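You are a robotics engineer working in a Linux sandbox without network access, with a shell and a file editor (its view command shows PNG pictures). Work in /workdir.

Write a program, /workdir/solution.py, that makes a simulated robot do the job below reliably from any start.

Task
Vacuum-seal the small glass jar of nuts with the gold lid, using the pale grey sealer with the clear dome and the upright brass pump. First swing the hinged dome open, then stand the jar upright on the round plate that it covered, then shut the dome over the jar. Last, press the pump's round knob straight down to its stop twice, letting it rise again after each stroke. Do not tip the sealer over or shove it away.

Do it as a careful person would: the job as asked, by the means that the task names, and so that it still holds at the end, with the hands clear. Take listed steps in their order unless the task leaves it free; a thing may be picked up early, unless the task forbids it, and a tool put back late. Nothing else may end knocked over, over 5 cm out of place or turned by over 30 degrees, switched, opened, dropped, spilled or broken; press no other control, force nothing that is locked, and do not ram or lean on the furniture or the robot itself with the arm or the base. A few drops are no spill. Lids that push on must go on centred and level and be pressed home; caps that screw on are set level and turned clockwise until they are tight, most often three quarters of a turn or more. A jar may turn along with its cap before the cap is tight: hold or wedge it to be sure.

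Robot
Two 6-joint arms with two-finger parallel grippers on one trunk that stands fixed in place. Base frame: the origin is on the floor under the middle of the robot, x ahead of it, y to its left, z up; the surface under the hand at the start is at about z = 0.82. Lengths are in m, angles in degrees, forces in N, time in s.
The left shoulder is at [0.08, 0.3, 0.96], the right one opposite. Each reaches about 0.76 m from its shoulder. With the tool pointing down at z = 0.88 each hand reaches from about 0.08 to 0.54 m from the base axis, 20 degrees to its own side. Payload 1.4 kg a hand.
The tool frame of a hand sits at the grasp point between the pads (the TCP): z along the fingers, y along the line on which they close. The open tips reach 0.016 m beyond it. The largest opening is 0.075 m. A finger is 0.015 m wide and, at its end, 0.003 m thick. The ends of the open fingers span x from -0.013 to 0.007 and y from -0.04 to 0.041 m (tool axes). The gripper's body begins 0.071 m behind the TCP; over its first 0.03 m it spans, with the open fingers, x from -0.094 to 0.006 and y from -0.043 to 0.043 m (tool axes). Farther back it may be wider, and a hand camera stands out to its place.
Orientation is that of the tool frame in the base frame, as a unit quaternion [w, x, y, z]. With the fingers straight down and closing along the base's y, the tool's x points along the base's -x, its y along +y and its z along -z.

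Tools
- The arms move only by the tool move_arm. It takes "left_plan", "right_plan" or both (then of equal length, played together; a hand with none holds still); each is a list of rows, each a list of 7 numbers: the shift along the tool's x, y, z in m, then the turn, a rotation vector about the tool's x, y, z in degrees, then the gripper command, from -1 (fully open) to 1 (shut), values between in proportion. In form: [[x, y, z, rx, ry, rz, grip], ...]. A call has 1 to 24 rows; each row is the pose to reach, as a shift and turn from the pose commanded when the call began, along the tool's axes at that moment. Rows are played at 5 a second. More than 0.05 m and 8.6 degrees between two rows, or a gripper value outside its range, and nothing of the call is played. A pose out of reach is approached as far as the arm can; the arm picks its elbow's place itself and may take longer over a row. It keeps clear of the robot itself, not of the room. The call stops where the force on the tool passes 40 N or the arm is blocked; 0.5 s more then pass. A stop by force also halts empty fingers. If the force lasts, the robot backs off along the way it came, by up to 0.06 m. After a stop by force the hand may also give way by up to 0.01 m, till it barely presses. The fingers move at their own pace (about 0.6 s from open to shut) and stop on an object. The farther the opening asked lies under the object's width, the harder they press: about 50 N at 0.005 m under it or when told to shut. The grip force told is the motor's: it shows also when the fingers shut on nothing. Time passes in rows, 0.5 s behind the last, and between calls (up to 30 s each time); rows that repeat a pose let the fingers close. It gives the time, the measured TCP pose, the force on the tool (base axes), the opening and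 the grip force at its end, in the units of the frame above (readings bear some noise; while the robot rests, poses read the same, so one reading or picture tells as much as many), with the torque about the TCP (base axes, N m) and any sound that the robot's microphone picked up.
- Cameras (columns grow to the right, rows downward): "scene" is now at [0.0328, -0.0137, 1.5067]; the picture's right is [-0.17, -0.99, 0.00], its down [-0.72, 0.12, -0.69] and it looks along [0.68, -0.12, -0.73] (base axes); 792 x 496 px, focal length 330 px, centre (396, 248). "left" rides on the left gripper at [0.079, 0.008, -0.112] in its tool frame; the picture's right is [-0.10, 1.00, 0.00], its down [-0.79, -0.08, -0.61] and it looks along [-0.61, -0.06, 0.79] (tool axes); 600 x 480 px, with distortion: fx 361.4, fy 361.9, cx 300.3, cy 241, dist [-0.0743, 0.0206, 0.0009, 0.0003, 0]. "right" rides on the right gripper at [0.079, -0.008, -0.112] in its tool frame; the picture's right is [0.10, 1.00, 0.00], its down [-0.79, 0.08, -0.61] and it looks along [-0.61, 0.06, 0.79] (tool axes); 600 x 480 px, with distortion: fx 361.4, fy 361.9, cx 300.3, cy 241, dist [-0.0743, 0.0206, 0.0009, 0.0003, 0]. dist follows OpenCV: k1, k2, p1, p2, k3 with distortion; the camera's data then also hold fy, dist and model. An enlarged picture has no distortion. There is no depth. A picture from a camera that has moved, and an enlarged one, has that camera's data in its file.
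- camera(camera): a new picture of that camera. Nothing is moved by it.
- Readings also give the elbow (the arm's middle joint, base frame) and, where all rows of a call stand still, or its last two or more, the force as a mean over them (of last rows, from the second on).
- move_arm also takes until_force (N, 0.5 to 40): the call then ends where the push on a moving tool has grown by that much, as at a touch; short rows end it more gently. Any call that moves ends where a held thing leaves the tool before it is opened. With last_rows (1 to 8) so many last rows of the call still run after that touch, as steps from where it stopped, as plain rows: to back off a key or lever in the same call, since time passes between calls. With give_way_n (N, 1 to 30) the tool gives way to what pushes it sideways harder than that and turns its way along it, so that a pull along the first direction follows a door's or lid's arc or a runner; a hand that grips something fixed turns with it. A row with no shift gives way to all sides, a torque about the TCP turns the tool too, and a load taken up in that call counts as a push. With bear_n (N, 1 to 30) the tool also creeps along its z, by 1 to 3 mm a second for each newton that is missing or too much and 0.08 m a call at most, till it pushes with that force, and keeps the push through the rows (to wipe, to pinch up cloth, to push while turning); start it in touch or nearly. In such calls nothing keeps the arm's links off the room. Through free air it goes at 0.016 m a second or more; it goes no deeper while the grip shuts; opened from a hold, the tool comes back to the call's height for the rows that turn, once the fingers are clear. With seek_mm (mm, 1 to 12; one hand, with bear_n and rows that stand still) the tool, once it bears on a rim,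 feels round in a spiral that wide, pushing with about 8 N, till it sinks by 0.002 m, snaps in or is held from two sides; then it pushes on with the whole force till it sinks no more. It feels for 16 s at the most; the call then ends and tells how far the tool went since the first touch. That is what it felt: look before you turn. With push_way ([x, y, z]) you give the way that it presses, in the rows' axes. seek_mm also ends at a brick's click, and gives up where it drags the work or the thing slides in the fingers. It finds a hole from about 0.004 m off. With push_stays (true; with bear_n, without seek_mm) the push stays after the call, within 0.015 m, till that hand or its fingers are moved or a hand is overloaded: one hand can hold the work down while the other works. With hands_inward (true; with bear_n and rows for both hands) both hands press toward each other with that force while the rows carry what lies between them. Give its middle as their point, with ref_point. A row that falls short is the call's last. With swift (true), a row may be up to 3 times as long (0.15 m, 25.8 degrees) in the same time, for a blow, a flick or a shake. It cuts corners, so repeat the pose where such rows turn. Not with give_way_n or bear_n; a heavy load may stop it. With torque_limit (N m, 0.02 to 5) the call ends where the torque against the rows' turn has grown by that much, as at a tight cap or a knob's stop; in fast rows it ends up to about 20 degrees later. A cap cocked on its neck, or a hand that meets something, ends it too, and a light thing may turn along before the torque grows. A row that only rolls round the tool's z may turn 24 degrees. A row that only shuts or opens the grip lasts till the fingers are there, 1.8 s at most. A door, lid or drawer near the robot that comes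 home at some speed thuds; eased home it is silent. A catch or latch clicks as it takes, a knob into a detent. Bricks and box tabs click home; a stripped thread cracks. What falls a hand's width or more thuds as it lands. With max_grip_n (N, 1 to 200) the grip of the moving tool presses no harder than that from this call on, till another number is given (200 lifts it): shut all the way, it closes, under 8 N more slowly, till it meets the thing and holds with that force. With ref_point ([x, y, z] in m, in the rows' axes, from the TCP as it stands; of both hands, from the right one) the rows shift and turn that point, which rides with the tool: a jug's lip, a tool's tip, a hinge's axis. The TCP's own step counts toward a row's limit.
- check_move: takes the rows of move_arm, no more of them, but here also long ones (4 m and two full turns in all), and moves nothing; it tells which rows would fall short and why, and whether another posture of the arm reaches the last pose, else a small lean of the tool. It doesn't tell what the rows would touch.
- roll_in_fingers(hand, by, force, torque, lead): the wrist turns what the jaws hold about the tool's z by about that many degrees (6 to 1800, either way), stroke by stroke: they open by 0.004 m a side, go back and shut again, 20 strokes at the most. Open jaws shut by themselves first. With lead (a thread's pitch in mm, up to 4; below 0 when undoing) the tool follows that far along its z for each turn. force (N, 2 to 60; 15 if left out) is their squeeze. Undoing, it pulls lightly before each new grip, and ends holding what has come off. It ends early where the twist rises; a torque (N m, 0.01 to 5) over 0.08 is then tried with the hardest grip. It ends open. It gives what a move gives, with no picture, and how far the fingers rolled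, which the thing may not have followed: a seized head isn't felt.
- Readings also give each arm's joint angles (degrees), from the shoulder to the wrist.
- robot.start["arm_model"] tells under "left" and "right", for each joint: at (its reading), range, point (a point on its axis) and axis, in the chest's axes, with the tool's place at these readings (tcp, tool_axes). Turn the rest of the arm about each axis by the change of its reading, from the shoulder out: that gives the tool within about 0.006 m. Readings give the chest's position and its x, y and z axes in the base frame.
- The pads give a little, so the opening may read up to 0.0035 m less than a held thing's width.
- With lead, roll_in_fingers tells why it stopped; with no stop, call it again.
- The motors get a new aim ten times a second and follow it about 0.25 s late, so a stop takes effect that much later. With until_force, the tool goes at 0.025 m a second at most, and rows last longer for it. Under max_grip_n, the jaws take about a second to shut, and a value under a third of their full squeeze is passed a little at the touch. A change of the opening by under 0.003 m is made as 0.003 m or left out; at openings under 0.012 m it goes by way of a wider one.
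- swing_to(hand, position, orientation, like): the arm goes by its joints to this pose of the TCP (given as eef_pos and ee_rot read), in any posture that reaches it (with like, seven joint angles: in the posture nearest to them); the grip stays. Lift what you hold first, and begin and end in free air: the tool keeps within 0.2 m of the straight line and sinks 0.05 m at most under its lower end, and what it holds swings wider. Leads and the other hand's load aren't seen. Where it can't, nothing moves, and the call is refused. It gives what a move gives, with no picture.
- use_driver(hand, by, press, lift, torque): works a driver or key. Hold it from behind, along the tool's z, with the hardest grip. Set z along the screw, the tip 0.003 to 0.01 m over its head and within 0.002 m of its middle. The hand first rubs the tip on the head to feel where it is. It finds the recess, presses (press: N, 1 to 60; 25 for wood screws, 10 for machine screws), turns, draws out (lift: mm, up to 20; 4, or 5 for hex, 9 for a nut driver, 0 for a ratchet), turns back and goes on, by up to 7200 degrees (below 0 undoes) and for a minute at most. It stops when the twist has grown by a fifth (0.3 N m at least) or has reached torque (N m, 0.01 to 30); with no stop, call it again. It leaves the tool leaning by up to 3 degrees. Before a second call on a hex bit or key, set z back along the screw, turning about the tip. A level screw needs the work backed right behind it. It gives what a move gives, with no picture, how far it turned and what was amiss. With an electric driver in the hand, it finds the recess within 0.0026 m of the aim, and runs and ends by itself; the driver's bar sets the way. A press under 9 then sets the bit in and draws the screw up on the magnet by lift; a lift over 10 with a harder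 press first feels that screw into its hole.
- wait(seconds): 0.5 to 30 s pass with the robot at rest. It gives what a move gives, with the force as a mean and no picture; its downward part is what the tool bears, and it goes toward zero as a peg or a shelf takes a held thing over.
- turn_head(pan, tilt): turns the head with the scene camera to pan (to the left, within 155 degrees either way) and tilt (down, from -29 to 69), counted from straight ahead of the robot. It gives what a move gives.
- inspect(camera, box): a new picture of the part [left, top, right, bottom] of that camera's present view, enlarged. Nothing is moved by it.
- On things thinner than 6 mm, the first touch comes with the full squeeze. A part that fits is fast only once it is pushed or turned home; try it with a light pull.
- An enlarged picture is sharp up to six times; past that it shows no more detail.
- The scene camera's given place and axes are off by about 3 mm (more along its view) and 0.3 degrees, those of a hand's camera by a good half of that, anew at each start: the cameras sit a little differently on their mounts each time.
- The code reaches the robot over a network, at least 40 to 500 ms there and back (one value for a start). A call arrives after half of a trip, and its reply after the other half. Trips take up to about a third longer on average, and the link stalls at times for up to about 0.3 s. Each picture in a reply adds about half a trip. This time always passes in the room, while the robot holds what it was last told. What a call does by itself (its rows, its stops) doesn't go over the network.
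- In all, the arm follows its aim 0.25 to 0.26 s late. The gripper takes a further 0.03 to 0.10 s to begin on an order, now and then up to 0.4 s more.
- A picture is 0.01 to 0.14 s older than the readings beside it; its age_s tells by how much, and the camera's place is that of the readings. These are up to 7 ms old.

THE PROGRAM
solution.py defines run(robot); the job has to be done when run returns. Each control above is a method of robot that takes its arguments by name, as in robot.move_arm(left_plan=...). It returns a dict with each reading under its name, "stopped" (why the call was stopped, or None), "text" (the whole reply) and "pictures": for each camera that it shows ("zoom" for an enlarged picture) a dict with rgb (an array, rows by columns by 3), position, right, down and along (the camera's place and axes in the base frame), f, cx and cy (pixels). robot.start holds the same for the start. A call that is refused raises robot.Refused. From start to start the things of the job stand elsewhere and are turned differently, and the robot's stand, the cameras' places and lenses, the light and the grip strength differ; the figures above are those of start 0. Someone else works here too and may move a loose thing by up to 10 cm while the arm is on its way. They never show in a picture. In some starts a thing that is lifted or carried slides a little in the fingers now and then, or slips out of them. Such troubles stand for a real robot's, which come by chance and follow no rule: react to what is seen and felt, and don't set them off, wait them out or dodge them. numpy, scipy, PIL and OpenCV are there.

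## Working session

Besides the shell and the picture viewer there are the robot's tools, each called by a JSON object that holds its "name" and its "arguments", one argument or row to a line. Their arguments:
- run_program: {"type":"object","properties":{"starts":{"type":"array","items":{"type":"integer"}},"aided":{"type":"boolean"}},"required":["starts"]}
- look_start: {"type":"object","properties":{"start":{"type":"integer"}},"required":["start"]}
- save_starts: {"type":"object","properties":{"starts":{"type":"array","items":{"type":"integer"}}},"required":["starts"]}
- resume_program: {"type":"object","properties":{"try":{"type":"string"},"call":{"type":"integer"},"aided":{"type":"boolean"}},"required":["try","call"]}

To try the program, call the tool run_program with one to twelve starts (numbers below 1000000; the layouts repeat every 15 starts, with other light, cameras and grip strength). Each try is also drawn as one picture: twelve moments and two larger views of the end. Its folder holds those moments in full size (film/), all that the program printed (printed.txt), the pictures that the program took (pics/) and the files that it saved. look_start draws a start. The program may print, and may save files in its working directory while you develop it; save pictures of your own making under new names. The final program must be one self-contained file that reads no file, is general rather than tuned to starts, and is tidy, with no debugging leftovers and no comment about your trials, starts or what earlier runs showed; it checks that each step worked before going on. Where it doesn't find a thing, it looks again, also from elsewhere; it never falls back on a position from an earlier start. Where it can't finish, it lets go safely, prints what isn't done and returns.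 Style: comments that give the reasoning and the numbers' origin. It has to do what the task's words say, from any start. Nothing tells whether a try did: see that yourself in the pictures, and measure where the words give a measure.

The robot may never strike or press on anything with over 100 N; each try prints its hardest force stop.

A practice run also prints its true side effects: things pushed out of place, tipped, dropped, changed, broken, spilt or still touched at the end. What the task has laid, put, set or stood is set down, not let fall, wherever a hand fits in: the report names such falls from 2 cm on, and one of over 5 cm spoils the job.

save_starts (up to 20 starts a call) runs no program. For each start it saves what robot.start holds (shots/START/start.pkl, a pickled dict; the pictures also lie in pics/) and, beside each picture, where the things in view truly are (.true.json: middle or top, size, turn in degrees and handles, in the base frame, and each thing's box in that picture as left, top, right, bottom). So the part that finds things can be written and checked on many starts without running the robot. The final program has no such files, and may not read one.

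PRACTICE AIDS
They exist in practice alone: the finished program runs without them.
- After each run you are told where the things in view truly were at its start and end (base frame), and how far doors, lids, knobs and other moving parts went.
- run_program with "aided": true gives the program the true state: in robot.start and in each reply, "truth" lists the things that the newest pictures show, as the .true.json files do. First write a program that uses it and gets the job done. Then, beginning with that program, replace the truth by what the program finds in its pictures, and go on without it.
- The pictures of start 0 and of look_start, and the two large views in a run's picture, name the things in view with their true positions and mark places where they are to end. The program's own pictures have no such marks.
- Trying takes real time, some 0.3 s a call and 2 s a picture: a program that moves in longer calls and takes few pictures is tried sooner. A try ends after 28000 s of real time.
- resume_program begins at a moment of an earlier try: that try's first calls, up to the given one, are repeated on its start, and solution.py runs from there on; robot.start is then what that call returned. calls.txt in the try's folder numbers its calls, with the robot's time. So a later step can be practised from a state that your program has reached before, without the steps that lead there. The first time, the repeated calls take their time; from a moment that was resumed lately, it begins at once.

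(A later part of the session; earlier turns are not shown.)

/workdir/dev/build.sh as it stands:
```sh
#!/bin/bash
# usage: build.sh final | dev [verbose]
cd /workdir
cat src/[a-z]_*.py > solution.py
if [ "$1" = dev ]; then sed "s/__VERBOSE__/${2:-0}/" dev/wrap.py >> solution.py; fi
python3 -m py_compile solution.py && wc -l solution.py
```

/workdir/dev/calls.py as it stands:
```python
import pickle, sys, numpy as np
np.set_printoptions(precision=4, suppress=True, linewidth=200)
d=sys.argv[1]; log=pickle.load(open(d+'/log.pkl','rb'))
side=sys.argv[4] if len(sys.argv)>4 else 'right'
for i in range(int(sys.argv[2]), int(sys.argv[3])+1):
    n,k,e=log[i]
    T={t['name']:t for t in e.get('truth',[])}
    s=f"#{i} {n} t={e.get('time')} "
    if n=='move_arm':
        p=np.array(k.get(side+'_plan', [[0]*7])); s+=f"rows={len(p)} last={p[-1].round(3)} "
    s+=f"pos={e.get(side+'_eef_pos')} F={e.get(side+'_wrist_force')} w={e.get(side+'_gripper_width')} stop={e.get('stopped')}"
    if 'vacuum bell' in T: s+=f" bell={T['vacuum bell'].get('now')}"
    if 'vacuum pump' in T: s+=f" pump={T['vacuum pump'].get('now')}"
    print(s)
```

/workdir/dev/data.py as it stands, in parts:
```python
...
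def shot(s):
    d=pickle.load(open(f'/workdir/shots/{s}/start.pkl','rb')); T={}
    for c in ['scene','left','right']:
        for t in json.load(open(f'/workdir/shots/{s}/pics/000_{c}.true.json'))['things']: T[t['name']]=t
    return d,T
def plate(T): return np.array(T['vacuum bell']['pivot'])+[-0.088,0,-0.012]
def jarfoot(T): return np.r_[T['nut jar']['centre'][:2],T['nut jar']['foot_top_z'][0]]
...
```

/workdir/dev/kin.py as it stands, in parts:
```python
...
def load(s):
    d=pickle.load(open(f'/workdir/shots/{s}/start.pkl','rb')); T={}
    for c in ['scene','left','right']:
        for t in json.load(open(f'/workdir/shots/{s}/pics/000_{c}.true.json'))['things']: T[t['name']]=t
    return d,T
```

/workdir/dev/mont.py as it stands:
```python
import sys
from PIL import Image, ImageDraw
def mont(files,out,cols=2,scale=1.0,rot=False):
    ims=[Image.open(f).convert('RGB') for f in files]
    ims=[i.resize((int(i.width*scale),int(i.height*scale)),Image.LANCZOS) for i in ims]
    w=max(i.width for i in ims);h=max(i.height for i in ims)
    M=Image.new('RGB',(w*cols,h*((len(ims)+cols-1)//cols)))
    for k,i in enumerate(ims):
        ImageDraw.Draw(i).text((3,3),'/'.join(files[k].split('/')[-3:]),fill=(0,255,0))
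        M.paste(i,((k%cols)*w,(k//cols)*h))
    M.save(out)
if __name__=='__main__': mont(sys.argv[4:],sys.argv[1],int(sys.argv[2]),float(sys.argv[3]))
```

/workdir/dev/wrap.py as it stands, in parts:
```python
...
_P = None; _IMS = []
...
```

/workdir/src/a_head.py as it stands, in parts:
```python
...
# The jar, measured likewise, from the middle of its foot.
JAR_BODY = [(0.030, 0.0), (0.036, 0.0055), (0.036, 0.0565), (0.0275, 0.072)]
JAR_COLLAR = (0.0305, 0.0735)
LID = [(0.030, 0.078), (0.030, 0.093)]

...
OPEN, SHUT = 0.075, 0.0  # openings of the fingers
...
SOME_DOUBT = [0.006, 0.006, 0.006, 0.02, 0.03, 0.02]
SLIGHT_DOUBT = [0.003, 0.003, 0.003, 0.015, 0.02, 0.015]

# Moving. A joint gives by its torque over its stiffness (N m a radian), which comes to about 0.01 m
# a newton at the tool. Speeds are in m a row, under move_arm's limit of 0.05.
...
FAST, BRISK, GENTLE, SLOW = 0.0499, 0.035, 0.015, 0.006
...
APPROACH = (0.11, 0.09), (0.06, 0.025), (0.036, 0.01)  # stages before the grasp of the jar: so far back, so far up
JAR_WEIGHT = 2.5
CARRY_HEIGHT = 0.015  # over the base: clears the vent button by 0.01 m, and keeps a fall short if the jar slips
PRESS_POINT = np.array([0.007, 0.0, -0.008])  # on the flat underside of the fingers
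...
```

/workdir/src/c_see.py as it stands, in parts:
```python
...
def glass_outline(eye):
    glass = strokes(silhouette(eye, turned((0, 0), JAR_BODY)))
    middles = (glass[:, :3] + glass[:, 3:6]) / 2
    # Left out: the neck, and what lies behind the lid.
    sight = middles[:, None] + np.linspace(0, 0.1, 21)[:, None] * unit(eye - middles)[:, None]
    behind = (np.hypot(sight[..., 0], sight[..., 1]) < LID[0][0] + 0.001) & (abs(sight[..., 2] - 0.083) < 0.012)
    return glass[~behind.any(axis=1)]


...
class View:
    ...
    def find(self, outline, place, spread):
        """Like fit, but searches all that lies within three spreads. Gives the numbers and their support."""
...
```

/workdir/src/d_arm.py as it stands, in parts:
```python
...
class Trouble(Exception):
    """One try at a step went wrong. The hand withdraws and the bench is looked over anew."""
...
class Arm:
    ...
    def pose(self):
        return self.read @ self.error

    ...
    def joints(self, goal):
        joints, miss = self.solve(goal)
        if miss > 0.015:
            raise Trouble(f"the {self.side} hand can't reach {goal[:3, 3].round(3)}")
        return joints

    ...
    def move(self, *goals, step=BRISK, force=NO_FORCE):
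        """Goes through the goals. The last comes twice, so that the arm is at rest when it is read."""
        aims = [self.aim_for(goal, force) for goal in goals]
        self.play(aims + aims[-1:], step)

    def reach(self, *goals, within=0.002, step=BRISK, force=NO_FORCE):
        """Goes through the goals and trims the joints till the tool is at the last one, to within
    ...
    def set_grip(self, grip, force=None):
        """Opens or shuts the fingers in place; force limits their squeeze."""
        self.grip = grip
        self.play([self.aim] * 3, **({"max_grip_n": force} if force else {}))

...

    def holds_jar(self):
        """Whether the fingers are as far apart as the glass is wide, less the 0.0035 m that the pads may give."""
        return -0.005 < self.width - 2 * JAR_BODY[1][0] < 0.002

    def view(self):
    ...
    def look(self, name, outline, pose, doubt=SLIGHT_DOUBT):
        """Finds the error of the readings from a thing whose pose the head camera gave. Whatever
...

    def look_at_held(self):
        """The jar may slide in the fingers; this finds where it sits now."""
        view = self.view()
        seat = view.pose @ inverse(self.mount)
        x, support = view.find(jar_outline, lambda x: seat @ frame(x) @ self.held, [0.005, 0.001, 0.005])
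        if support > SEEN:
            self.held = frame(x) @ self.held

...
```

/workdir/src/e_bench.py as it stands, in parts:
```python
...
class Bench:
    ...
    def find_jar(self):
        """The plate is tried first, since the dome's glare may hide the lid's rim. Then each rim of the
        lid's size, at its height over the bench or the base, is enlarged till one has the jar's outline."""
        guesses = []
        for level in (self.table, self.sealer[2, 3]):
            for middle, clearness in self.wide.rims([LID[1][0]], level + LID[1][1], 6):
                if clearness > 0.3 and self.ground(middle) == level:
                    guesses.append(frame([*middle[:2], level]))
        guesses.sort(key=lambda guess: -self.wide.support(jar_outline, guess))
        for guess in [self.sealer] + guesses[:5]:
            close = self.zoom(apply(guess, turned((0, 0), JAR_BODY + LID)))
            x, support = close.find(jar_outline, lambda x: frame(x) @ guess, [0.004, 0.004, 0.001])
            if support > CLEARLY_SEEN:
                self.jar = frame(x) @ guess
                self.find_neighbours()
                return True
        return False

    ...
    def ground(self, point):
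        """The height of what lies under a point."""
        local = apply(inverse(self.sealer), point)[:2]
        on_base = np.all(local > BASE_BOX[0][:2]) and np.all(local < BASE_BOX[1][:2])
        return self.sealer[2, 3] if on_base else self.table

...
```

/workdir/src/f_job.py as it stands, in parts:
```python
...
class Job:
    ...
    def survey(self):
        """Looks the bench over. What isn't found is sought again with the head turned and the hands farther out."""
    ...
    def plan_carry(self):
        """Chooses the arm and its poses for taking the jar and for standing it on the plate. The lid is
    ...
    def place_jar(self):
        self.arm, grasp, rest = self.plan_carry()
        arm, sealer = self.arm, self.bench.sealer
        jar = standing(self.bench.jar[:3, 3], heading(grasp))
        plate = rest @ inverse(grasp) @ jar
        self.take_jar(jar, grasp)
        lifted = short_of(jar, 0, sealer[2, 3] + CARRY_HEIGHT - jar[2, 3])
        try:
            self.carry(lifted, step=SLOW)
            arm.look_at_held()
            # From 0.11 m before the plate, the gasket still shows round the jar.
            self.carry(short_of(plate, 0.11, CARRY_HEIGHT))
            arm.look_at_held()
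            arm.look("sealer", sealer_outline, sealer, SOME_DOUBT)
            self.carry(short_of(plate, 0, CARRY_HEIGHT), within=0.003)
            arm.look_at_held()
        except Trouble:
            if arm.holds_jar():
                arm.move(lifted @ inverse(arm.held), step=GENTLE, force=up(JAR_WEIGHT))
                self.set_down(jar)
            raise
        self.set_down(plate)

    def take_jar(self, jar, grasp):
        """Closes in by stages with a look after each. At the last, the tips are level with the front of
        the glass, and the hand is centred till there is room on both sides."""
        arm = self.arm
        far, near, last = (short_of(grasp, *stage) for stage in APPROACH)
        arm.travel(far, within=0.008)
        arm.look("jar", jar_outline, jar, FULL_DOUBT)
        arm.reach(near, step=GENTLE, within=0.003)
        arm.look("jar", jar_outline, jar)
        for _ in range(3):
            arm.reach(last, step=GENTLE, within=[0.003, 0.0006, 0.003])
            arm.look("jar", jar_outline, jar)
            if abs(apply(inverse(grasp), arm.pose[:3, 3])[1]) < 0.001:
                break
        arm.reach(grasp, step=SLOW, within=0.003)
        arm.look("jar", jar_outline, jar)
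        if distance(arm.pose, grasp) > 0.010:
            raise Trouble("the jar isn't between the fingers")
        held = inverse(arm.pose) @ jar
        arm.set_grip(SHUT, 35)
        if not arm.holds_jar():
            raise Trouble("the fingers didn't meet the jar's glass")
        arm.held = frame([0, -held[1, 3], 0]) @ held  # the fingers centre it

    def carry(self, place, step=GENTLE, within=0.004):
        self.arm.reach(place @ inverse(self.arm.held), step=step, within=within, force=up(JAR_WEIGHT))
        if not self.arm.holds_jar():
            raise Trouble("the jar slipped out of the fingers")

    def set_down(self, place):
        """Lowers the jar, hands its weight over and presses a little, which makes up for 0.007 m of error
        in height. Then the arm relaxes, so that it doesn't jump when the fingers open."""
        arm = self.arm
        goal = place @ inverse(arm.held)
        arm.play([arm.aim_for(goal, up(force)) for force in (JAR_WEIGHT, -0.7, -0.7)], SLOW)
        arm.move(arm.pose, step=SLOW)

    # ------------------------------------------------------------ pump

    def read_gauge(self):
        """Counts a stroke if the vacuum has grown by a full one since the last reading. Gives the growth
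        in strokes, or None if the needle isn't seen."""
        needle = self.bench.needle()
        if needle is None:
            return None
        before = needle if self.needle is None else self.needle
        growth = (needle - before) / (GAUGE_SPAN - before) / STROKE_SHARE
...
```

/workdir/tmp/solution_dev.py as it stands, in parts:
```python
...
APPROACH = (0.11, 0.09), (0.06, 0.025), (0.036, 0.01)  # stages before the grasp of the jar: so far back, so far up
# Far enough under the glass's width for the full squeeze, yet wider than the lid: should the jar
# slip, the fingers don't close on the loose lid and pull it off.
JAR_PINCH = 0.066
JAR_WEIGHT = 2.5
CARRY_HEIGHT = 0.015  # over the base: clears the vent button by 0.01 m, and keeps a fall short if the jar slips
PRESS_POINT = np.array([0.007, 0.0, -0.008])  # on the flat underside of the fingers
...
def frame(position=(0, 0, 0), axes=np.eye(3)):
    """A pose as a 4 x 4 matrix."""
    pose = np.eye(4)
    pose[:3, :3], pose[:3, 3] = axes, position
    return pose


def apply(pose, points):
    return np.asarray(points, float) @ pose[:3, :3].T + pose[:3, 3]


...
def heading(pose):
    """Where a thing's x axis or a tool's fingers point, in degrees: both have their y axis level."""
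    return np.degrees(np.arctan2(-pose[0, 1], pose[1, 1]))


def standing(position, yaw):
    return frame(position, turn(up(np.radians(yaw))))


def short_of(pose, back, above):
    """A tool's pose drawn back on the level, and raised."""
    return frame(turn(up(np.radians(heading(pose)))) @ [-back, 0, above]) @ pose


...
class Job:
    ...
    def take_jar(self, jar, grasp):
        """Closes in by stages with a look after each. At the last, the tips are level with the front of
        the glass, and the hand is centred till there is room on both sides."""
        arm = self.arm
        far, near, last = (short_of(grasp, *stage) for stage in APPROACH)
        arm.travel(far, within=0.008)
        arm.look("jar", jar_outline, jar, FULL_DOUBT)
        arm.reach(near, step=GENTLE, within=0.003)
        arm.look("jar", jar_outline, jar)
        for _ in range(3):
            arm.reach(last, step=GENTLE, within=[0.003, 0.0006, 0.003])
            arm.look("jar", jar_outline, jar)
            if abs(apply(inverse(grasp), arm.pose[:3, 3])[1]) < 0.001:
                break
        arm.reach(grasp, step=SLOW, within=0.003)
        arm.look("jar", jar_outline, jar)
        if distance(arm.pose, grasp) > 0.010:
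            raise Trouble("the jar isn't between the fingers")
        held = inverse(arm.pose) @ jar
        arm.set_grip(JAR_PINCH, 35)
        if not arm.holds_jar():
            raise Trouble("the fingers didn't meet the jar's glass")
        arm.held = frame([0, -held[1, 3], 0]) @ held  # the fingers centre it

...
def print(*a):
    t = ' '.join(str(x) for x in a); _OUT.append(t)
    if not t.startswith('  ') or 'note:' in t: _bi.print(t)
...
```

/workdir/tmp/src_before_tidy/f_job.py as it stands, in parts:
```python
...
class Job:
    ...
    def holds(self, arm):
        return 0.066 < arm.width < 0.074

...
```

```bash
cd /workdir; python3 - <<'E'
def sub(f,a,b):
    s=open(f).read(); assert s.count(a)==1,(f,a,s.count(a)); open(f,'w').write(s.replace(a,b))
sub('src/d_arm.py','''    def holds_jar(self):
        """Whether the fingers are as far apart as the glass is wide, less the 0.0035 m that the pads may give."""
        return -0.005 < self.width - 2 * JAR_BODY[1][0] < 0.002
''','''    def holds(self, radius):
        """Whether the fingers are as far apart as a round thing is wide. The pads give by up to 0.0035 m."""
        return -0.005 < self.width - 2 * radius < 0.002
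''')
sub('src/d_arm.py','''    def look_at_held(self):
        """The jar may slide in the fingers; this finds where it sits now."""
        view = self.view()
        seat = view.pose @ inverse(self.mount)
        x, support = view.find(jar_outline, lambda x: seat @ frame(x) @ self.held, [0.005, 0.001, 0.005])
''','''    def look_at_held(self, outline=jar_outline):
        """What is held may slide in the fingers; this finds where it sits now."""
        view = self.view()
        seat = view.pose @ inverse(self.mount)
        x, support = view.find(outline, lambda x: seat @ frame(x) @ self.held, [0.005, 0.001, 0.005])
''')
sub('src/f_job.py','''            if arm.holds_jar():
                arm.move(lifted @ inverse(arm.held), step=GENTLE, force=up(JAR_WEIGHT))
                self.set_down(jar)
''','''            if arm.holds(JAR_RADIUS):
                arm.move(lifted @ inverse(arm.held), step=GENTLE, force=up(JAR_WEIGHT))
                self.set_down(jar)
            elif arm.holds(LID_RADIUS):
                self.return_lid()
''')
sub('src/f_job.py','''        if not arm.holds_jar():
            raise Trouble("the fingers didn't''','''        if not arm.holds(JAR_RADIUS):
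            raise Trouble("the fingers didn't''')
sub('src/f_job.py',"if not self.arm.holds_jar():","if not self.arm.holds(JAR_RADIUS):")
sub('src/f_job.py','''    # ------------------------------------------------------------ pump
''','''    def return_lid(self):
        """When the jar slips, the fingers may close on its loose lid and lift it. It is led back over the
        glass and lowered. Aiming 0.005 m too low presses with about 0.5 N, too little to push it home."""
        arm = self.arm
        tip, arm.held = arm.pose[:3, 3], None
        glass = standing((*tip[:2], self.bench.ground(tip)), heading(arm.pose))
        arm.look("glass", glass_outline, glass, SHIFT_DOUBT)
        arm.held = inverse(arm.pose) @ standing(arm.pose[:3, 3] - up(LID[1][1]), heading(glass))
        arm.look_at_held(lid_outline)
        goal = glass @ inverse(arm.held)
        arm.trim = arm.joints(arm.aim @ arm.error) - arm.joints(arm.pose)  # so that the hand starts without a jump
        arm.reach(short_of(goal, 0, max(0, arm.pose[2, 3] - goal[2, 3])), step=SLOW, within=0.0015)
        arm.move(short_of(goal, 0, -0.005), step=SLOW)

    # ------------------------------------------------------------ pump
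''')
sub('src/a_head.py','''JAR_BODY = [(0.030, 0.0), (0.036, 0.0055), (0.036, 0.0565), (0.0275, 0.072)]''','''JAR_RADIUS, LID_RADIUS = 0.036, 0.030
JAR_BODY = [(0.030, 0.0), (JAR_RADIUS, 0.0055), (JAR_RADIUS, 0.0565), (0.0275, 0.072)]''')
sub('src/a_head.py',"LID = [(0.030, 0.078), (0.030, 0.093)]","LID = [(LID_RADIUS, 0.078), (LID_RADIUS, 0.093)]")
sub('src/a_head.py',"SLIGHT_DOUBT = [0.003, 0.003, 0.003, 0.015, 0.02, 0.015]\n","""SLIGHT_DOUBT = [0.003, 0.003, 0.003, 0.015, 0.02, 0.015]
SHIFT_DOUBT = [0.012, 0.012, 0.012, 0.005, 0.005, 0.005]  # for a dropped jar, which the hand overshoots by up to 0.035 m
""")
sub('src/e_bench.py',"[LID[1][0]]","[LID_RADIUS]")
sub('src/c_see.py',"LID[0][0] + 0.001","LID_RADIUS + 0.001")
E
cat > dev/resume.py <<'E'


# ================================================================ resume harness: the first calls are answered from an earlier try's log
import glob as _glob, os as _os
class _Replay:
    def __init__(s, robot, d, last):
        s._r = robot; s.Refused = robot.Refused; s.last = last; s.i = 0
        s.L = _pk.load(open(d + '/log.pkl', 'rb')); s.d = d
        s.fs = [f for f in sorted(_glob.glob(d + '/pics/*.png')) if not _os.path.basename(f).startswith('000_')]
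        s.start = s._reply(0)
    def _reply(s, i):
        e = dict(s.L[i][2]); P = {}
        for c, p in e['pictures'].items():
            f = s.d + f'/pics/000_{c}.png' if i == 0 else s.fs.pop(0)
            P[c] = {**p, 'rgb': np.array(_Im.open(f).convert('RGB'))}
        e['pictures'] = P; return e
    def __getattr__(s, n):
        def f(**k):
            s.i += 1
            if s.i > s.last: return getattr(s._r, n)(**k)
            assert s.L[s.i][0] == n, (s.i, n, s.L[s.i][0])
            return s._reply(s.i)
        return f
_run0 = run
def run(robot): _run0(_Replay(robot, '/workdir/runs/__TRY__', __CALL__))
E
cat > dev/rbuild.sh <<'E'
#!/bin/bash
# rbuild.sh TRY CALL [extra.py]
cd /workdir; dev/build.sh dev >/dev/null; sed -e "s/__TRY__/$1/" -e "s/__CALL__/$2/" dev/resume.py >> solution.py; [ -n "$3" ] && cat $3 >> solution.py; python3 -m py_compile solution.py
E
chmod +x dev/rbuild.sh
cat > dev/x_stop.py <<'E'
_at3 = Job.attempt
def _at4(self, step):
    _at3(self, step)
    if step == self.place_jar: self.survey(); raise Trouble('dev stop')
Job.attempt = _at4
E
dev/rbuild.sh 017_start40 45 dev/x_stop.py
```

```text
(no output)
```

{"name": "resume_program", "arguments": {
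  "try": "017_start40",
  "call": 45,
  "aided": true
}}

```text
start 40: the program ran to its end; ended at 119 s after 22 calls; force stops 0; side effects: none; picture: runs/022_start40/film.png
truly, at the start (base frame, m): vacuum bell middle [0.639, -0.07, 0.925], turned to -0.0 degrees (shut 0.0, open 88.0); nut jar middle [0.529, 0.154, 0.864], turned -76.0 degrees; vacuum bell plate top [0.643, -0.07, 0.85], turned -90.0 degrees; vacuum pump middle [0.663, -0.195, 1.026], slid to -0.0 (shut 0.0, open 0.065); candle mould middle [0.48, 0.3, 0.865], turned 90.0 degrees; crown cap middle [0.459, -0.32, 0.823], turned 90.0 degrees; crown cap middle [0.469, -0.365, 0.823], turned 90.0 degrees; beeswax cake middle [0.47, 0.395, 0.831], turned 90.0 degrees; crown cap middle [0.468, -0.41, 0.823], turned 90.0 degrees; crown cap middle [0.467, -0.455, 0.823], turned 90.0 degrees; uncapped cider bottle middle [0.58, -0.335, 0.915], turned -90.0 degrees; beeswax cake middle [0.47, 0.47, 0.831], turned 90.0 degrees; nut jar lid middle [0.529, 0.154, 0.905], turned -76.0 degrees; uncapped cider bottle middle [0.58, -0.41, 0.915], turned -90.0 degrees; press bench crown cap drawer middle [0.548, 0.393, 0.688], slid to 0.0 (shut 0.0, open 0.344); vent button middle [0.543, -0.07, 0.852], slid to -0.0 (shut 0.0, open 0.003)
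truly, at the end (base frame, m): vacuum bell middle [0.779, -0.07, 0.963], turned to 81.3 degrees (shut 0.0, open 88.0); nut jar middle [0.649, -0.068, 0.894], turned -101.0 degrees; vacuum bell plate top [0.643, -0.07, 0.85], turned -90.0 degrees; vacuum pump middle [0.663, -0.195, 1.026], slid to -0.0 (shut 0.0, open 0.065); candle mould middle [0.48, 0.3, 0.865], turned 90.0 degrees; crown cap middle [0.459, -0.32, 0.823], turned 90.0 degrees; crown cap middle [0.469, -0.365, 0.823], turned 90.0 degrees; beeswax cake middle [0.47, 0.395, 0.831], turned 90.0 degrees; crown cap middle [0.468, -0.41, 0.823], turned 90.0 degrees; crown cap middle [0.467, -0.455, 0.823], turned 90.0 degrees; uncapped cider bottle middle [0.58, -0.335, 0.915], turned -90.0 degrees; beeswax cake middle [0.47, 0.47, 0.831], turned 90.0 degrees; uncapped cider bottle middle [0.58, -0.41, 0.915], turned -90.0 degrees; vent button middle [0.543, -0.07, 0.852], slid to -0.0 (shut 0.0, open 0.003); wax tap middle [0.687, 0.362, 1.003], turned to 0.0 degrees (shut 0.0, open 90.0); apple pulp cake middle [0.47, -0.62, 0.845], turned 90.0 degrees
truly, parts that move: vacuum bell turns from 0 (shut) to 88 (open) degrees: -0 at the start, -0 to 81.3 on the way, 81.3 at the end; vacuum pump slides from 0 (shut) to 65 (open) mm: -0 at the start, -0 to -0 on the way, -0 at the end; press bench crown cap drawer slides from 0 (shut) to 344 (open) mm: 0 at the start, 0 to 0 on the way, 0 at the end; vent button slides from 0 (shut) to 3 (open) mm: -0 at the start, -0 to -0 on the way, -0 at the end; press bench candle drawer slides from 0 (shut) to 344 (open) mm: 0 at the start, 0 to 0 on the way, 0 at the end; wax tap turns from 0 (shut) to 90 (open) degrees: 0 at the start, 0 to 0 on the way, 0 at the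 end; wax melter dial turns from 0 (shut) to 160 (open) degrees: 0 at the start, 0 to 0 on the way, 0 at the end; wax melter lid turns from 0 (shut) to 96 (open) degrees: -0 at the start, -0 to -0 on the way, -0 at the end
Gave up: dev stop. Not done: shut dome, pump.
```

```bash
cd /workdir; dev/rbuild.sh 017_start40 47 dev/x_stop.py
```

```text
(no output)
```

{"name": "resume_program", "arguments": {
  "try": "017_start40",
  "call": 47,
  "aided": true
}}

```text
start 40: the program ran to its end; ended at 102 s after 11 calls; force stops 0; side effects: nut jar was let fall 3 cm into its place; picture: runs/023_start40/film.png
truly, at the start (base frame, m): vacuum bell middle [0.639, -0.07, 0.925], turned to -0.0 degrees (shut 0.0, open 88.0); nut jar middle [0.529, 0.154, 0.864], turned -76.0 degrees; vacuum bell plate top [0.643, -0.07, 0.85], turned -90.0 degrees; vacuum pump middle [0.663, -0.195, 1.026], slid to -0.0 (shut 0.0, open 0.065); candle mould middle [0.48, 0.3, 0.865], turned 90.0 degrees; crown cap middle [0.459, -0.32, 0.823], turned 90.0 degrees; crown cap middle [0.469, -0.365, 0.823], turned 90.0 degrees; beeswax cake middle [0.47, 0.395, 0.831], turned 90.0 degrees; crown cap middle [0.468, -0.41, 0.823], turned 90.0 degrees; crown cap middle [0.467, -0.455, 0.823], turned 90.0 degrees; uncapped cider bottle middle [0.58, -0.335, 0.915], turned -90.0 degrees; beeswax cake middle [0.47, 0.47, 0.831], turned 90.0 degrees; nut jar lid middle [0.529, 0.154, 0.905], turned -76.0 degrees; uncapped cider bottle middle [0.58, -0.41, 0.915], turned -90.0 degrees; press bench crown cap drawer middle [0.548, 0.393, 0.688], slid to 0.0 (shut 0.0, open 0.344); vent button middle [0.543, -0.07, 0.852], slid to -0.0 (shut 0.0, open 0.003)
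truly, at the end (base frame, m): vacuum bell middle [0.779, -0.07, 0.963], turned to 81.3 degrees (shut 0.0, open 88.0); nut jar middle [0.528, 0.152, 0.864], turned -76.0 degrees; vacuum bell plate top [0.643, -0.07, 0.85], turned -90.0 degrees; vacuum pump middle [0.663, -0.195, 1.026], slid to -0.0 (shut 0.0, open 0.065); candle mould middle [0.48, 0.3, 0.865], turned 90.0 degrees; crown cap middle [0.459, -0.32, 0.823], turned 90.0 degrees; crown cap middle [0.469, -0.365, 0.823], turned 90.0 degrees; uncapped cider bottle middle [0.58, -0.335, 0.915], turned -90.0 degrees; beeswax cake middle [0.47, 0.395, 0.831], turned 90.0 degrees; crown cap middle [0.468, -0.41, 0.823], turned 90.0 degrees; nut jar lid middle [0.528, 0.152, 0.905], turned -73.0 degrees; uncapped cider bottle middle [0.58, -0.41, 0.915], turned -90.0 degrees; crown cap middle [0.467, -0.455, 0.823], turned 90.0 degrees; beeswax cake middle [0.47, 0.47, 0.831], turned 90.0 degrees; vent button middle [0.543, -0.07, 0.852], slid to -0.0 (shut 0.0, open 0.003); jar vacuum bell middle [0.633, -0.11, 0.89], turned -90.0 degrees
truly, parts that move: vacuum bell turns from 0 (shut) to 88 (open) degrees: -0 at the start, -0 to 81.3 on the way, 81.3 at the end; vacuum pump slides from 0 (shut) to 65 (open) mm: -0 at the start, -0 to -0 on the way, -0 at the end; press bench crown cap drawer slides from 0 (shut) to 344 (open) mm: 0 at the start, 0 to 0 on the way, 0 at the end; vent button slides from 0 (shut) to 3 (open) mm: -0 at the start, -0 to -0 on the way, -0 at the end; press bench candle drawer slides from 0 (shut) to 344 (open) mm: 0 at the start, 0 to 0 on the way, 0 at the end; wax tap turns from 0 (shut) to 90 (open) degrees: 0 at the start, 0 to 0 on the way, 0 at the end; wax melter dial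 turns from 0 (shut) to 160 (open) degrees: 0 at the start, 0 to 0 on the way, 0 at the end; wax melter lid turns from 0 (shut) to 96 (open) degrees: -0 at the start, -0 to -0 on the way, -0 at the end
  #47 note: ['stopped in row 14 (right hand): the held thing left the tool; the commanded pose is now the measured one']
place_jar: the right hand can't reach [0.53  0.16  0.903]; looking again.
Gave up: dev stop. Not done: place jar, shut dome, pump.
```

```bash
cd /workdir; sed -n '/#46/,$p' runs/023_start40/dev.txt; python3 dev/calls.py runs/023_start40 46 54 | cut -c1-200; python3 dev/mont.py tmp/m.png 2 1 runs/023_start40/fit_048.jpg runs/023_start40/fit_049.jpg
```

```text
  #46 grip w=0.0712 f=36.9
  #47 note: ['stopped in row 14 (right hand): the held thing left the tool; the commanded pose is now the measured one']
  #47 reach calls=1 miss=[-11.8  -0.9   2.1] rot=[ 1.5 -1.3 -0.3] trim=[ 0.   1.1 -1.2  1.   0.1  0.3] w=0.0581
  #48 glass 0.70 [ 54.  -16.  -10.8] [0.  0.1 0. ]
  #49 look_at_held 0.53 [-8.5  0.  -6.1]
  #49 reach calls=0 miss=[ 45.  -16.  -17.5] rot=[0. 0. 0.] trim=[ 0.3 -0.4 -0.4 -1.7 -0.5  0.1] w=0.0581
place_jar: the right hand can't reach [0.53  0.16  0.903]; looking again.
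  #50 grip w=0.075 f=0.1
  #56 find_sealer 0.94 [ 0.636 -0.07   0.85 ]
  #57 find_jar 0.12 [ 0.636 -0.07   0.85 ]
  #58 find_jar 0.88 [0.522 0.152 0.819]
  t=99.6 angle=81.5 jar-plate=[-114.  222.  -31.] nb=2 TRUE angle=81.3 jar-plate=[-115.  222.  -30.]
Gave up: dev stop. Not done: place jar, shut dome, pump.
#46 move_arm t=80.2 rows=3 last=[ 0. -0.  0.  0.  0.  0.  1.] pos=[0.5231, 0.1632, 0.8708] F=[-6.3, -6.3, 0.0] w=0.0712 stop=None bell=81.3 pump=-0.0
#47 move_arm t=84.2 rows=14 last=[-0.063  0.002 -0.036 -0.178 -4.411  0.286  1.   ] pos=[0.53, 0.1688, 0.9242] F=[-0.1, -0.9, -0.9] w=0.0581 stop=stopped in row 14 (right hand): the held thing left th
#48 camera t=None pos=None F=None w=None stop=None bell=81.3 pump=-0.0
#49 camera t=None pos=None F=None w=None stop=None bell=81.3 pump=-0.0
#50 move_arm t=90.7 rows=3 last=[ 0. -0.  0. -0. -0. -0. -1.] pos=[0.5273, 0.1668, 0.9121] F=[1.4, 0.6, -1.9] w=0.075 stop=None bell=81.3 pump=-0.0
#51 move_arm t=93.1 rows=8 last=[ 0.001 -0.    -0.095 -0.082  1.42  -0.174 -1.   ] pos=[0.4736, 0.1166, 0.9815] F=[4.3, 5.0, 1.4] w=0.075 stop=None bell=81.3 pump=-0.0
#52 move_arm t=97.1 rows=16 last=[ 0.125 -0.194 -0.363 32.438 20.956 31.369 -1.   ] pos=[0.3395, -0.2782, 1.0922] F=[1.9, 1.0, 2.3] w=0.075 stop=None bell=81.3 pump=-0.0
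#53 swing_to t=98.3 pos=[0.3417, -0.2766, 1.0849] F=[2.8, 0.7, 4.0] w=0.075 stop=None bell=81.3 pump=-0.0
#54 turn_head t=99.6 pos=[0.3416, -0.2768, 1.0849] F=[2.8, 0.8, 3.2] w=0.075 stop=None bell=81.3 pump=-0.0
```

View /workdir/tmp/m.png

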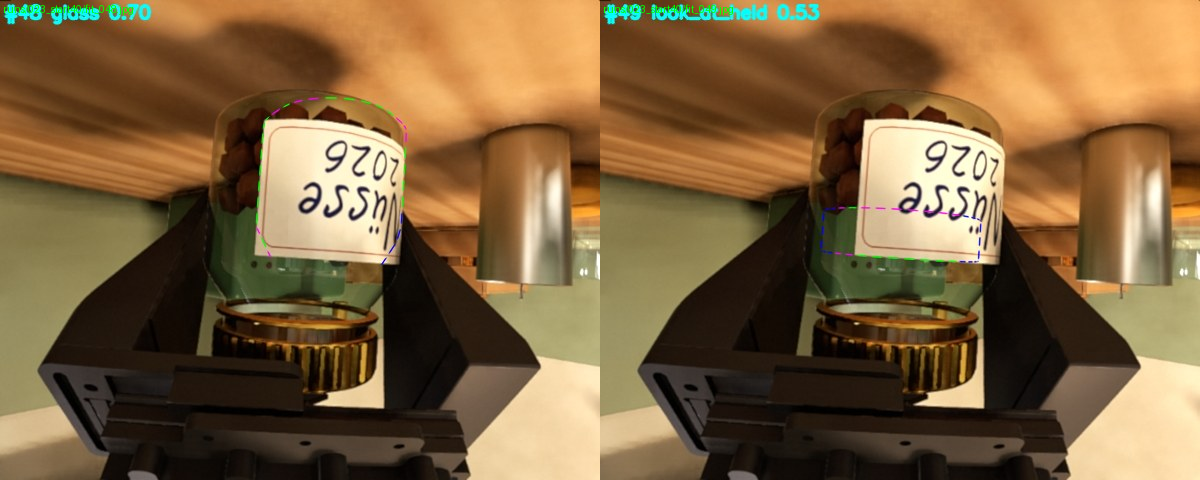

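```bash
cd /workdir; cat > dev/slip3.py <<'E'
import pickle,sys,numpy as np
log=pickle.load(open('runs/017_start40/log.pkl','rb'))
g=float(sys.argv[1])
calls=[]
for i in (46,47):
    k=dict(log[i][1]); p=np.array(k['right_plan']); p[:,6]=g; k['right_plan']=p.tolist(); calls.append(k)
open('solution.py','w').write(f'''
import numpy as np
from scipy.spatial.transform import Rotation as R
CALLS={calls!r}
def show(r):
    print(r.get("time"), r.get("right_eef_pos")[2], r.get("right_gripper_width"), r.get("right_finger_force"), r.get("stopped"), [(t["centre"],t["tilt"]) for t in r.get("truth",[]) if t["name"].startswith("nut jar")][:2 if r.get("stopped") else 1])
    return r.get("stopped")
def run(robot):
    top=np.array(CALLS[1]["right_plan"][-1]); Q=R.from_rotvec(top[3:6],degrees=True)
    back=np.r_[-Q.inv().apply(top[:3]),-top[3:6]]
    down=[np.r_[back*min(1,s/10),top[6]].tolist() for s in range(1,13)]
    for n in range(6):
        robot.move_arm(**CALLS[0])
        if show(robot.move_arm(**CALLS[1])): break
        r=robot.move_arm(right_plan=down)
        if r["stopped"]: show(r); break
        robot.move_arm(right_plan=[[0,0,0,0,0,0,-1]]*3)
    robot.camera(camera="right")
''')
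E
python3 dev/slip3.py -0.76
```

```text
(no output)
```

{"name": "resume_program", "arguments": {
  "try": "017_start40",
  "call": 45,
  "aided": true
}}

```text
start 40: the program ran to its end; ended at 135 s after 23 calls; force stops 0; side effects: none; picture: runs/024_start40/film.png
truly, at the start (base frame, m): vacuum bell middle [0.639, -0.07, 0.925], turned to -0.0 degrees (shut 0.0, open 88.0); nut jar middle [0.529, 0.154, 0.864], turned -76.0 degrees; vacuum bell plate top [0.643, -0.07, 0.85], turned -90.0 degrees; vacuum pump middle [0.663, -0.195, 1.026], slid to -0.0 (shut 0.0, open 0.065); candle mould middle [0.48, 0.3, 0.865], turned 90.0 degrees; crown cap middle [0.459, -0.32, 0.823], turned 90.0 degrees; crown cap middle [0.469, -0.365, 0.823], turned 90.0 degrees; beeswax cake middle [0.47, 0.395, 0.831], turned 90.0 degrees; crown cap middle [0.468, -0.41, 0.823], turned 90.0 degrees; crown cap middle [0.467, -0.455, 0.823], turned 90.0 degrees; uncapped cider bottle middle [0.58, -0.335, 0.915], turned -90.0 degrees; beeswax cake middle [0.47, 0.47, 0.831], turned 90.0 degrees; nut jar lid middle [0.529, 0.154, 0.905], turned -76.0 degrees; uncapped cider bottle middle [0.58, -0.41, 0.915], turned -90.0 degrees; press bench crown cap drawer middle [0.548, 0.393, 0.688], slid to 0.0 (shut 0.0, open 0.344); vent button middle [0.543, -0.07, 0.852], slid to -0.0 (shut 0.0, open 0.003)
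truly, at the end (base frame, m): vacuum bell middle [0.779, -0.07, 0.963], turned to 81.3 degrees (shut 0.0, open 88.0); nut jar middle [0.524, 0.15, 0.864], turned -79.0 degrees; vacuum bell plate top [0.643, -0.07, 0.85], turned -90.0 degrees; vacuum pump middle [0.663, -0.195, 1.026], slid to -0.0 (shut 0.0, open 0.065); nut jar lid middle [0.524, 0.151, 0.905], turned -78.0 degrees; candle mould middle [0.48, 0.3, 0.865], turned 90.0 degrees; vent button middle [0.543, -0.07, 0.852], slid to -0.0 (shut 0.0, open 0.003); beeswax cake middle [0.47, 0.395, 0.831], turned 90.0 degrees; wax tap middle [0.687, 0.362, 1.003], turned to 0.0 degrees (shut 0.0, open 90.0); jar vacuum bell middle [0.633, -0.11, 0.89], turned -90.0 degrees; press bench crown cap drawer middle [0.548, 0.393, 0.688], slid to 0.0 (shut 0.0, open 0.344); press bench candle drawer middle [0.548, -0.083, 0.688], slid to 0.0 (shut 0.0, open 0.344); beeswax cake middle [0.47, 0.47, 0.831], turned 90.0 degrees; wax melter dial middle [0.72, 0.446, 0.895], turned to 0.0 degrees (shut 0.0, open 160.0); wax melter middle [0.779, 0.38, 0.936], turned -90.0 degrees; wax melter lid middle [0.792, 0.38, 1.067], turned to -0.0 degrees (shut 0.0, open 96.0)
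truly, parts that move: vacuum bell turns from 0 (shut) to 88 (open) degrees: -0 at the start, -0 to 81.3 on the way, 81.3 at the end; vacuum pump slides from 0 (shut) to 65 (open) mm: -0 at the start, -0 to -0 on the way, -0 at the end; press bench crown cap drawer slides from 0 (shut) to 344 (open) mm: 0 at the start, 0 to 0 on the way, 0 at the end; vent button slides from 0 (shut) to 3 (open) mm: -0 at the start, -0 to -0 on the way, -0 at the end; press bench candle drawer slides from 0 (shut) to 344 (open) mm: 0 at the start, 0 to 0 on the way, 0 at the end; wax tap turns from 0 (shut) to 90 (open) degrees: 0 at the start, 0 to 0 on the way, 0 at the end; wax melter dial turns from 0 (shut) to 160 (open) degrees: 0 at the start, 0 to 0 on the way, 0 at the end; wax melter lid turns from 0 (shut) to 96 (open) degrees: -0 at the start, -0 to -0 on the way, -0 at the end
83.5 0.9064 0.0712 36.3 None [([0.529, 0.154, 0.897], 1)]
93.4 0.898 0.0712 37.0 None [([0.527, 0.152, 0.889], 2)]
103.2 0.8991 0.0712 32.0 None [([0.527, 0.151, 0.89], 2)]
113.8 0.9049 0.0712 37.2 None [([0.527, 0.152, 0.896], 1)]
123.8 0.9009 0.0712 36.0 None [([0.526, 0.151, 0.892], 1)]
134.2 0.9208 0.0657 0.0 stopped in row 14 (right hand): the held thing left the tool; the commanded pose is now the measured one [([0.524, 0.15, 0.864], 0), ([0.524, 0.151, 0.905], 0)]
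```

```bash
cd /workdir; python3 - <<'E'
import re
def sub(f,a,b):
    s=open(f).read(); assert s.count(a)==1,(f,a,s.count(a)); open(f,'w').write(s.replace(a,b))
s=open('src/f_job.py').read()
a=s.index('    def return_lid(self):'); b=s.index('    # ------------------------------------------------------------ pump')
s=s[:a]+s[b:]
s=s.replace('''            elif arm.holds(LID_RADIUS):
                self.return_lid()
''','').replace('holds(JAR_RADIUS)','holds_jar()').replace("arm.set_grip(SHUT, 35)","arm.set_grip(JAR_PINCH, 35)")
open('src/f_job.py','w').write(s)
sub('src/d_arm.py','''    def holds(self, radius):
        """Whether the fingers are as far apart as a round thing is wide. The pads give by up to 0.0035 m."""
        return -0.005 < self.width - 2 * radius < 0.002
''','''    def holds_jar(self):
        """The glass keeps the fingers from the opening that they were told, even where the pads give."""
        return self.width > JAR_PINCH + 0.002
''')
sub('src/d_arm.py','''    def look_at_held(self, outline=jar_outline):
        """What is held may slide in the fingers; this finds where it sits now."""''','''    def look_at_held(self):
        """The jar may slide in the fingers; this finds where it sits now."""''')
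sub('src/d_arm.py','view.find(outline, lambda x: seat','view.find(jar_outline, lambda x: seat')
sub('src/a_head.py',"SHIFT_DOUBT = [0.012, 0.012, 0.012, 0.005, 0.005, 0.005]  # for a dropped jar, which the hand overshoots by up to 0.035 m\n","")
sub('src/a_head.py',"JAR_WEIGHT = 2.5\n","""# Far enough under the glass's width for the full squeeze, yet wider than the lid: should the jar
# slip, the fingers don't close on the loose lid and pull it off.
JAR_PINCH = 0.066
JAR_WEIGHT = 2.5
""")
sub('src/a_head.py','''JAR_RADIUS, LID_RADIUS = 0.036, 0.030
JAR_BODY = [(0.030, 0.0), (JAR_RADIUS, 0.0055), (JAR_RADIUS, 0.0565), (0.0275, 0.072)]''','''JAR_BODY = [(0.030, 0.0), (0.036, 0.0055), (0.036, 0.0565), (0.0275, 0.072)]''')
sub('src/a_head.py',"LID = [(LID_RADIUS, 0.078), (LID_RADIUS, 0.093)]","LID_RADIUS = 0.030\nLID = [(LID_RADIUS, 0.078), (LID_RADIUS, 0.093)]")
E
grep -n "holds_jar\|JAR_PINCH" src/*; dev/build.sh dev
cat > dev/p2.py <<'E'
import sys,time; sys.path.insert(0,'dev')
from hv import *
from multiprocessing import Pool
class R: pass
def one(s):
    d,T=shot(s); r=R(); r.start=d
    J=Job(r); J.bench.sealer=frame(plate(T)); J.tries[J.place_jar]=1; J.bench.angle=82
    J.bench.neighbours=[np.array(T['candle mould']['centre'])+up(.045)]
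    out=[]
    rec={}
    J.say=lambda **k: rec.update(k)
    for a in range(0,360,45):
        for rad in (0.05,0.1):
            p=jarfoot(T)+rad*np.array([np.cos(np.radians(a)),np.sin(np.radians(a)),0])
            loc=p-plate(T)
            if -0.115-.04<loc[0]<0.095+.04 and -0.17-.04<loc[1]<0.09+.04: out.append('  base'); continue
            if np.linalg.norm((p-J.bench.neighbours[0])[:2])<0.066: out.append(' mould'); continue
            J.bench.jar=frame(p)
            try: J.plan_carry(); out.append(f"{rec['arm'][0]}{rec['room']*1000:5.0f}")
            except Trouble: out.append('  NONE')
    return f"{s:2d} {jarfoot(T)[:2]} {plate(T)[:2]} "+' '.join(out)
if __name__=='__main__':
    print(' '*36+' '.join(f'{a:3d}/{r:2d}' for a in range(0,360,45) for r in (5,10)))
    for l in Pool(4).map(one,range(15)): print(l)
E
nproc; time python3 dev/p2.py
```

```text
src/a_head.py:93:JAR_PINCH = 0.066
src/d_arm.py:156:    def holds_jar(self):
src/d_arm.py:158:        return self.width > JAR_PINCH + 0.002
src/f_job.py:192:            if arm.holds_jar():
src/f_job.py:217:        arm.set_grip(JAR_PINCH, 35)
src/f_job.py:218:        if not arm.holds_jar():
src/f_job.py:224:        if not self.arm.holds_jar():
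1213 solution.py
2
                                      0/ 5   0/10  45/ 5  45/10  90/ 5  90/10 135/ 5 135/10 180/ 5 180/10 225/ 5 225/10 270/ 5 270/10 315/ 5 315/10
 0 [0.434 0.225] [ 0.586 -0.02 ] r   21 l   20 r   13 l   -5 r   13  mould r   25 r   21 r   25 r   25 r   25 r   25 r   25 r   23 r   25 r   25
 1 [0.478 0.122] [ 0.661 -0.07 ] r   26 r   21 r   26 r   13 r   26 r   21 r   26 r   26 r   26 r   26 r   26 r   26 r   26 r   26 r   26   base
 2 [0.42  0.214] [ 0.644 -0.07 ] r   21 r   13  mould  mould r   21  mould r   26 r   26 r   26 r   26 r   26 r   26 r   26 r   26 r   26 r   26
 3 [0.514 0.141] [ 0.49 -0.08] l   16 l   18 r   12 l   15 r   20 l    8 r   17  mould r   23 r   25 r   18 l   18 r   17   base l   18 l   18
 4 [0.345 0.181] [ 0.54 -0.07] r   26 r   26 r   26  mould r   26  mould r   26 r   26 r   26 r   26 r   26 r   26 r   26 r   26 r   26 r   26
 5 [0.471 0.116] [ 0.54  -0.116] r   26 l   19 r   26 r   13 r   26 r   21 r   26 r   26 r   26 r   26 r   26 r   26 r   26 r   13 r   25 r   18
 6 [0.36  0.027] [ 0.539 -0.12 ] r   17 l   17 r   26 r   26 r   26 r   26 r   26 r   26 r   26 r   26 r   26 r   26 r   26 r   26   base   base
 7 [0.428 0.185] [ 0.644 -0.02 ] r   26 r   21 r   21 l   16 r   26  mould r   26 r   26 r   26 r   26 r   26 r   26 r   26 r   26 r   26 r   15
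 8 [0.483 0.132] [ 0.563 -0.02 ] l   19 l   19 r   24 l   23 r   24 l   17 r   24 r   24 r   14 r   24   base   base   base   base   base   base
 9 [0.402 0.181] [ 0.628 -0.02 ] r   26 r   26 r   26 r   13 r   26 r   21 r   26 r   26 r   26 r   26 r   26 r   26 r   26 r   26 r   26 r   15
10 [0.529 0.154] [ 0.643 -0.07 ] r   13 l   13 l   13 l    7 r   13 l   -5 r   26 r   21 r   26 r   26 r   26 r   26 r   26   base r   26 r   14
11 [0.487 0.241] [ 0.573 -0.02 ] l   20 l   23 l    1 l    0  mould  mould r   13 l   23 r   21 r   25 r   25 r   25 r   25 r   20 l   23 l   23
12 [0.498 0.24 ] [0.54  0.036] l   22 l   17 l   -5 l    2  mould  mould l   10  mould r   21 r   21 r   21 r   13 l   21   base l   24 l   12
13 [0.501 0.098] [ 0.509 -0.12 ] r   14 l   18 r   26 r   13 r   26  mould r   26 r   26 r   26 r   26 r   26 l   18 r   20   base r   17 l   16
14 [0.473 0.063] [ 0.59  -0.165] r   26 r   26 r   26 r   26 r   26 r   26 r   26 r   26 r   26 r   26 r   26 r   26 r   26   base r   26 r   17
real	0m10.951s
user	0m20.374s
sys	0m0.340s
```

```bash
cd /workdir; cat > dev/x_move.py <<'E'


_at3 = Job.attempt
_MOVES = {225: (-0.10, 0), 122: (0.0, 0.04), 214: (0.025, -0.02), 141: (-0.045, 0), 181: (0.05, 0.0), 116: (0.0, -0.07)}
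def _at4(self, step):
    if step == self.place_jar and not self.tries[step]:
        m = _MOVES[round(_P.truth['nut jar']['centre'][1] * 1000)]
        print('  jar truly moved by', m)
        self.bench.jar = frame([-m[0], -m[1], 0]) @ self.bench.jar
    if step == self.shut_dome: raise Trouble('dev stop')
    _at3(self, step)
Job.attempt = _at4
E
dev/build.sh dev; cat dev/x_move.py >> solution.py
```

```text
1213 solution.py
```

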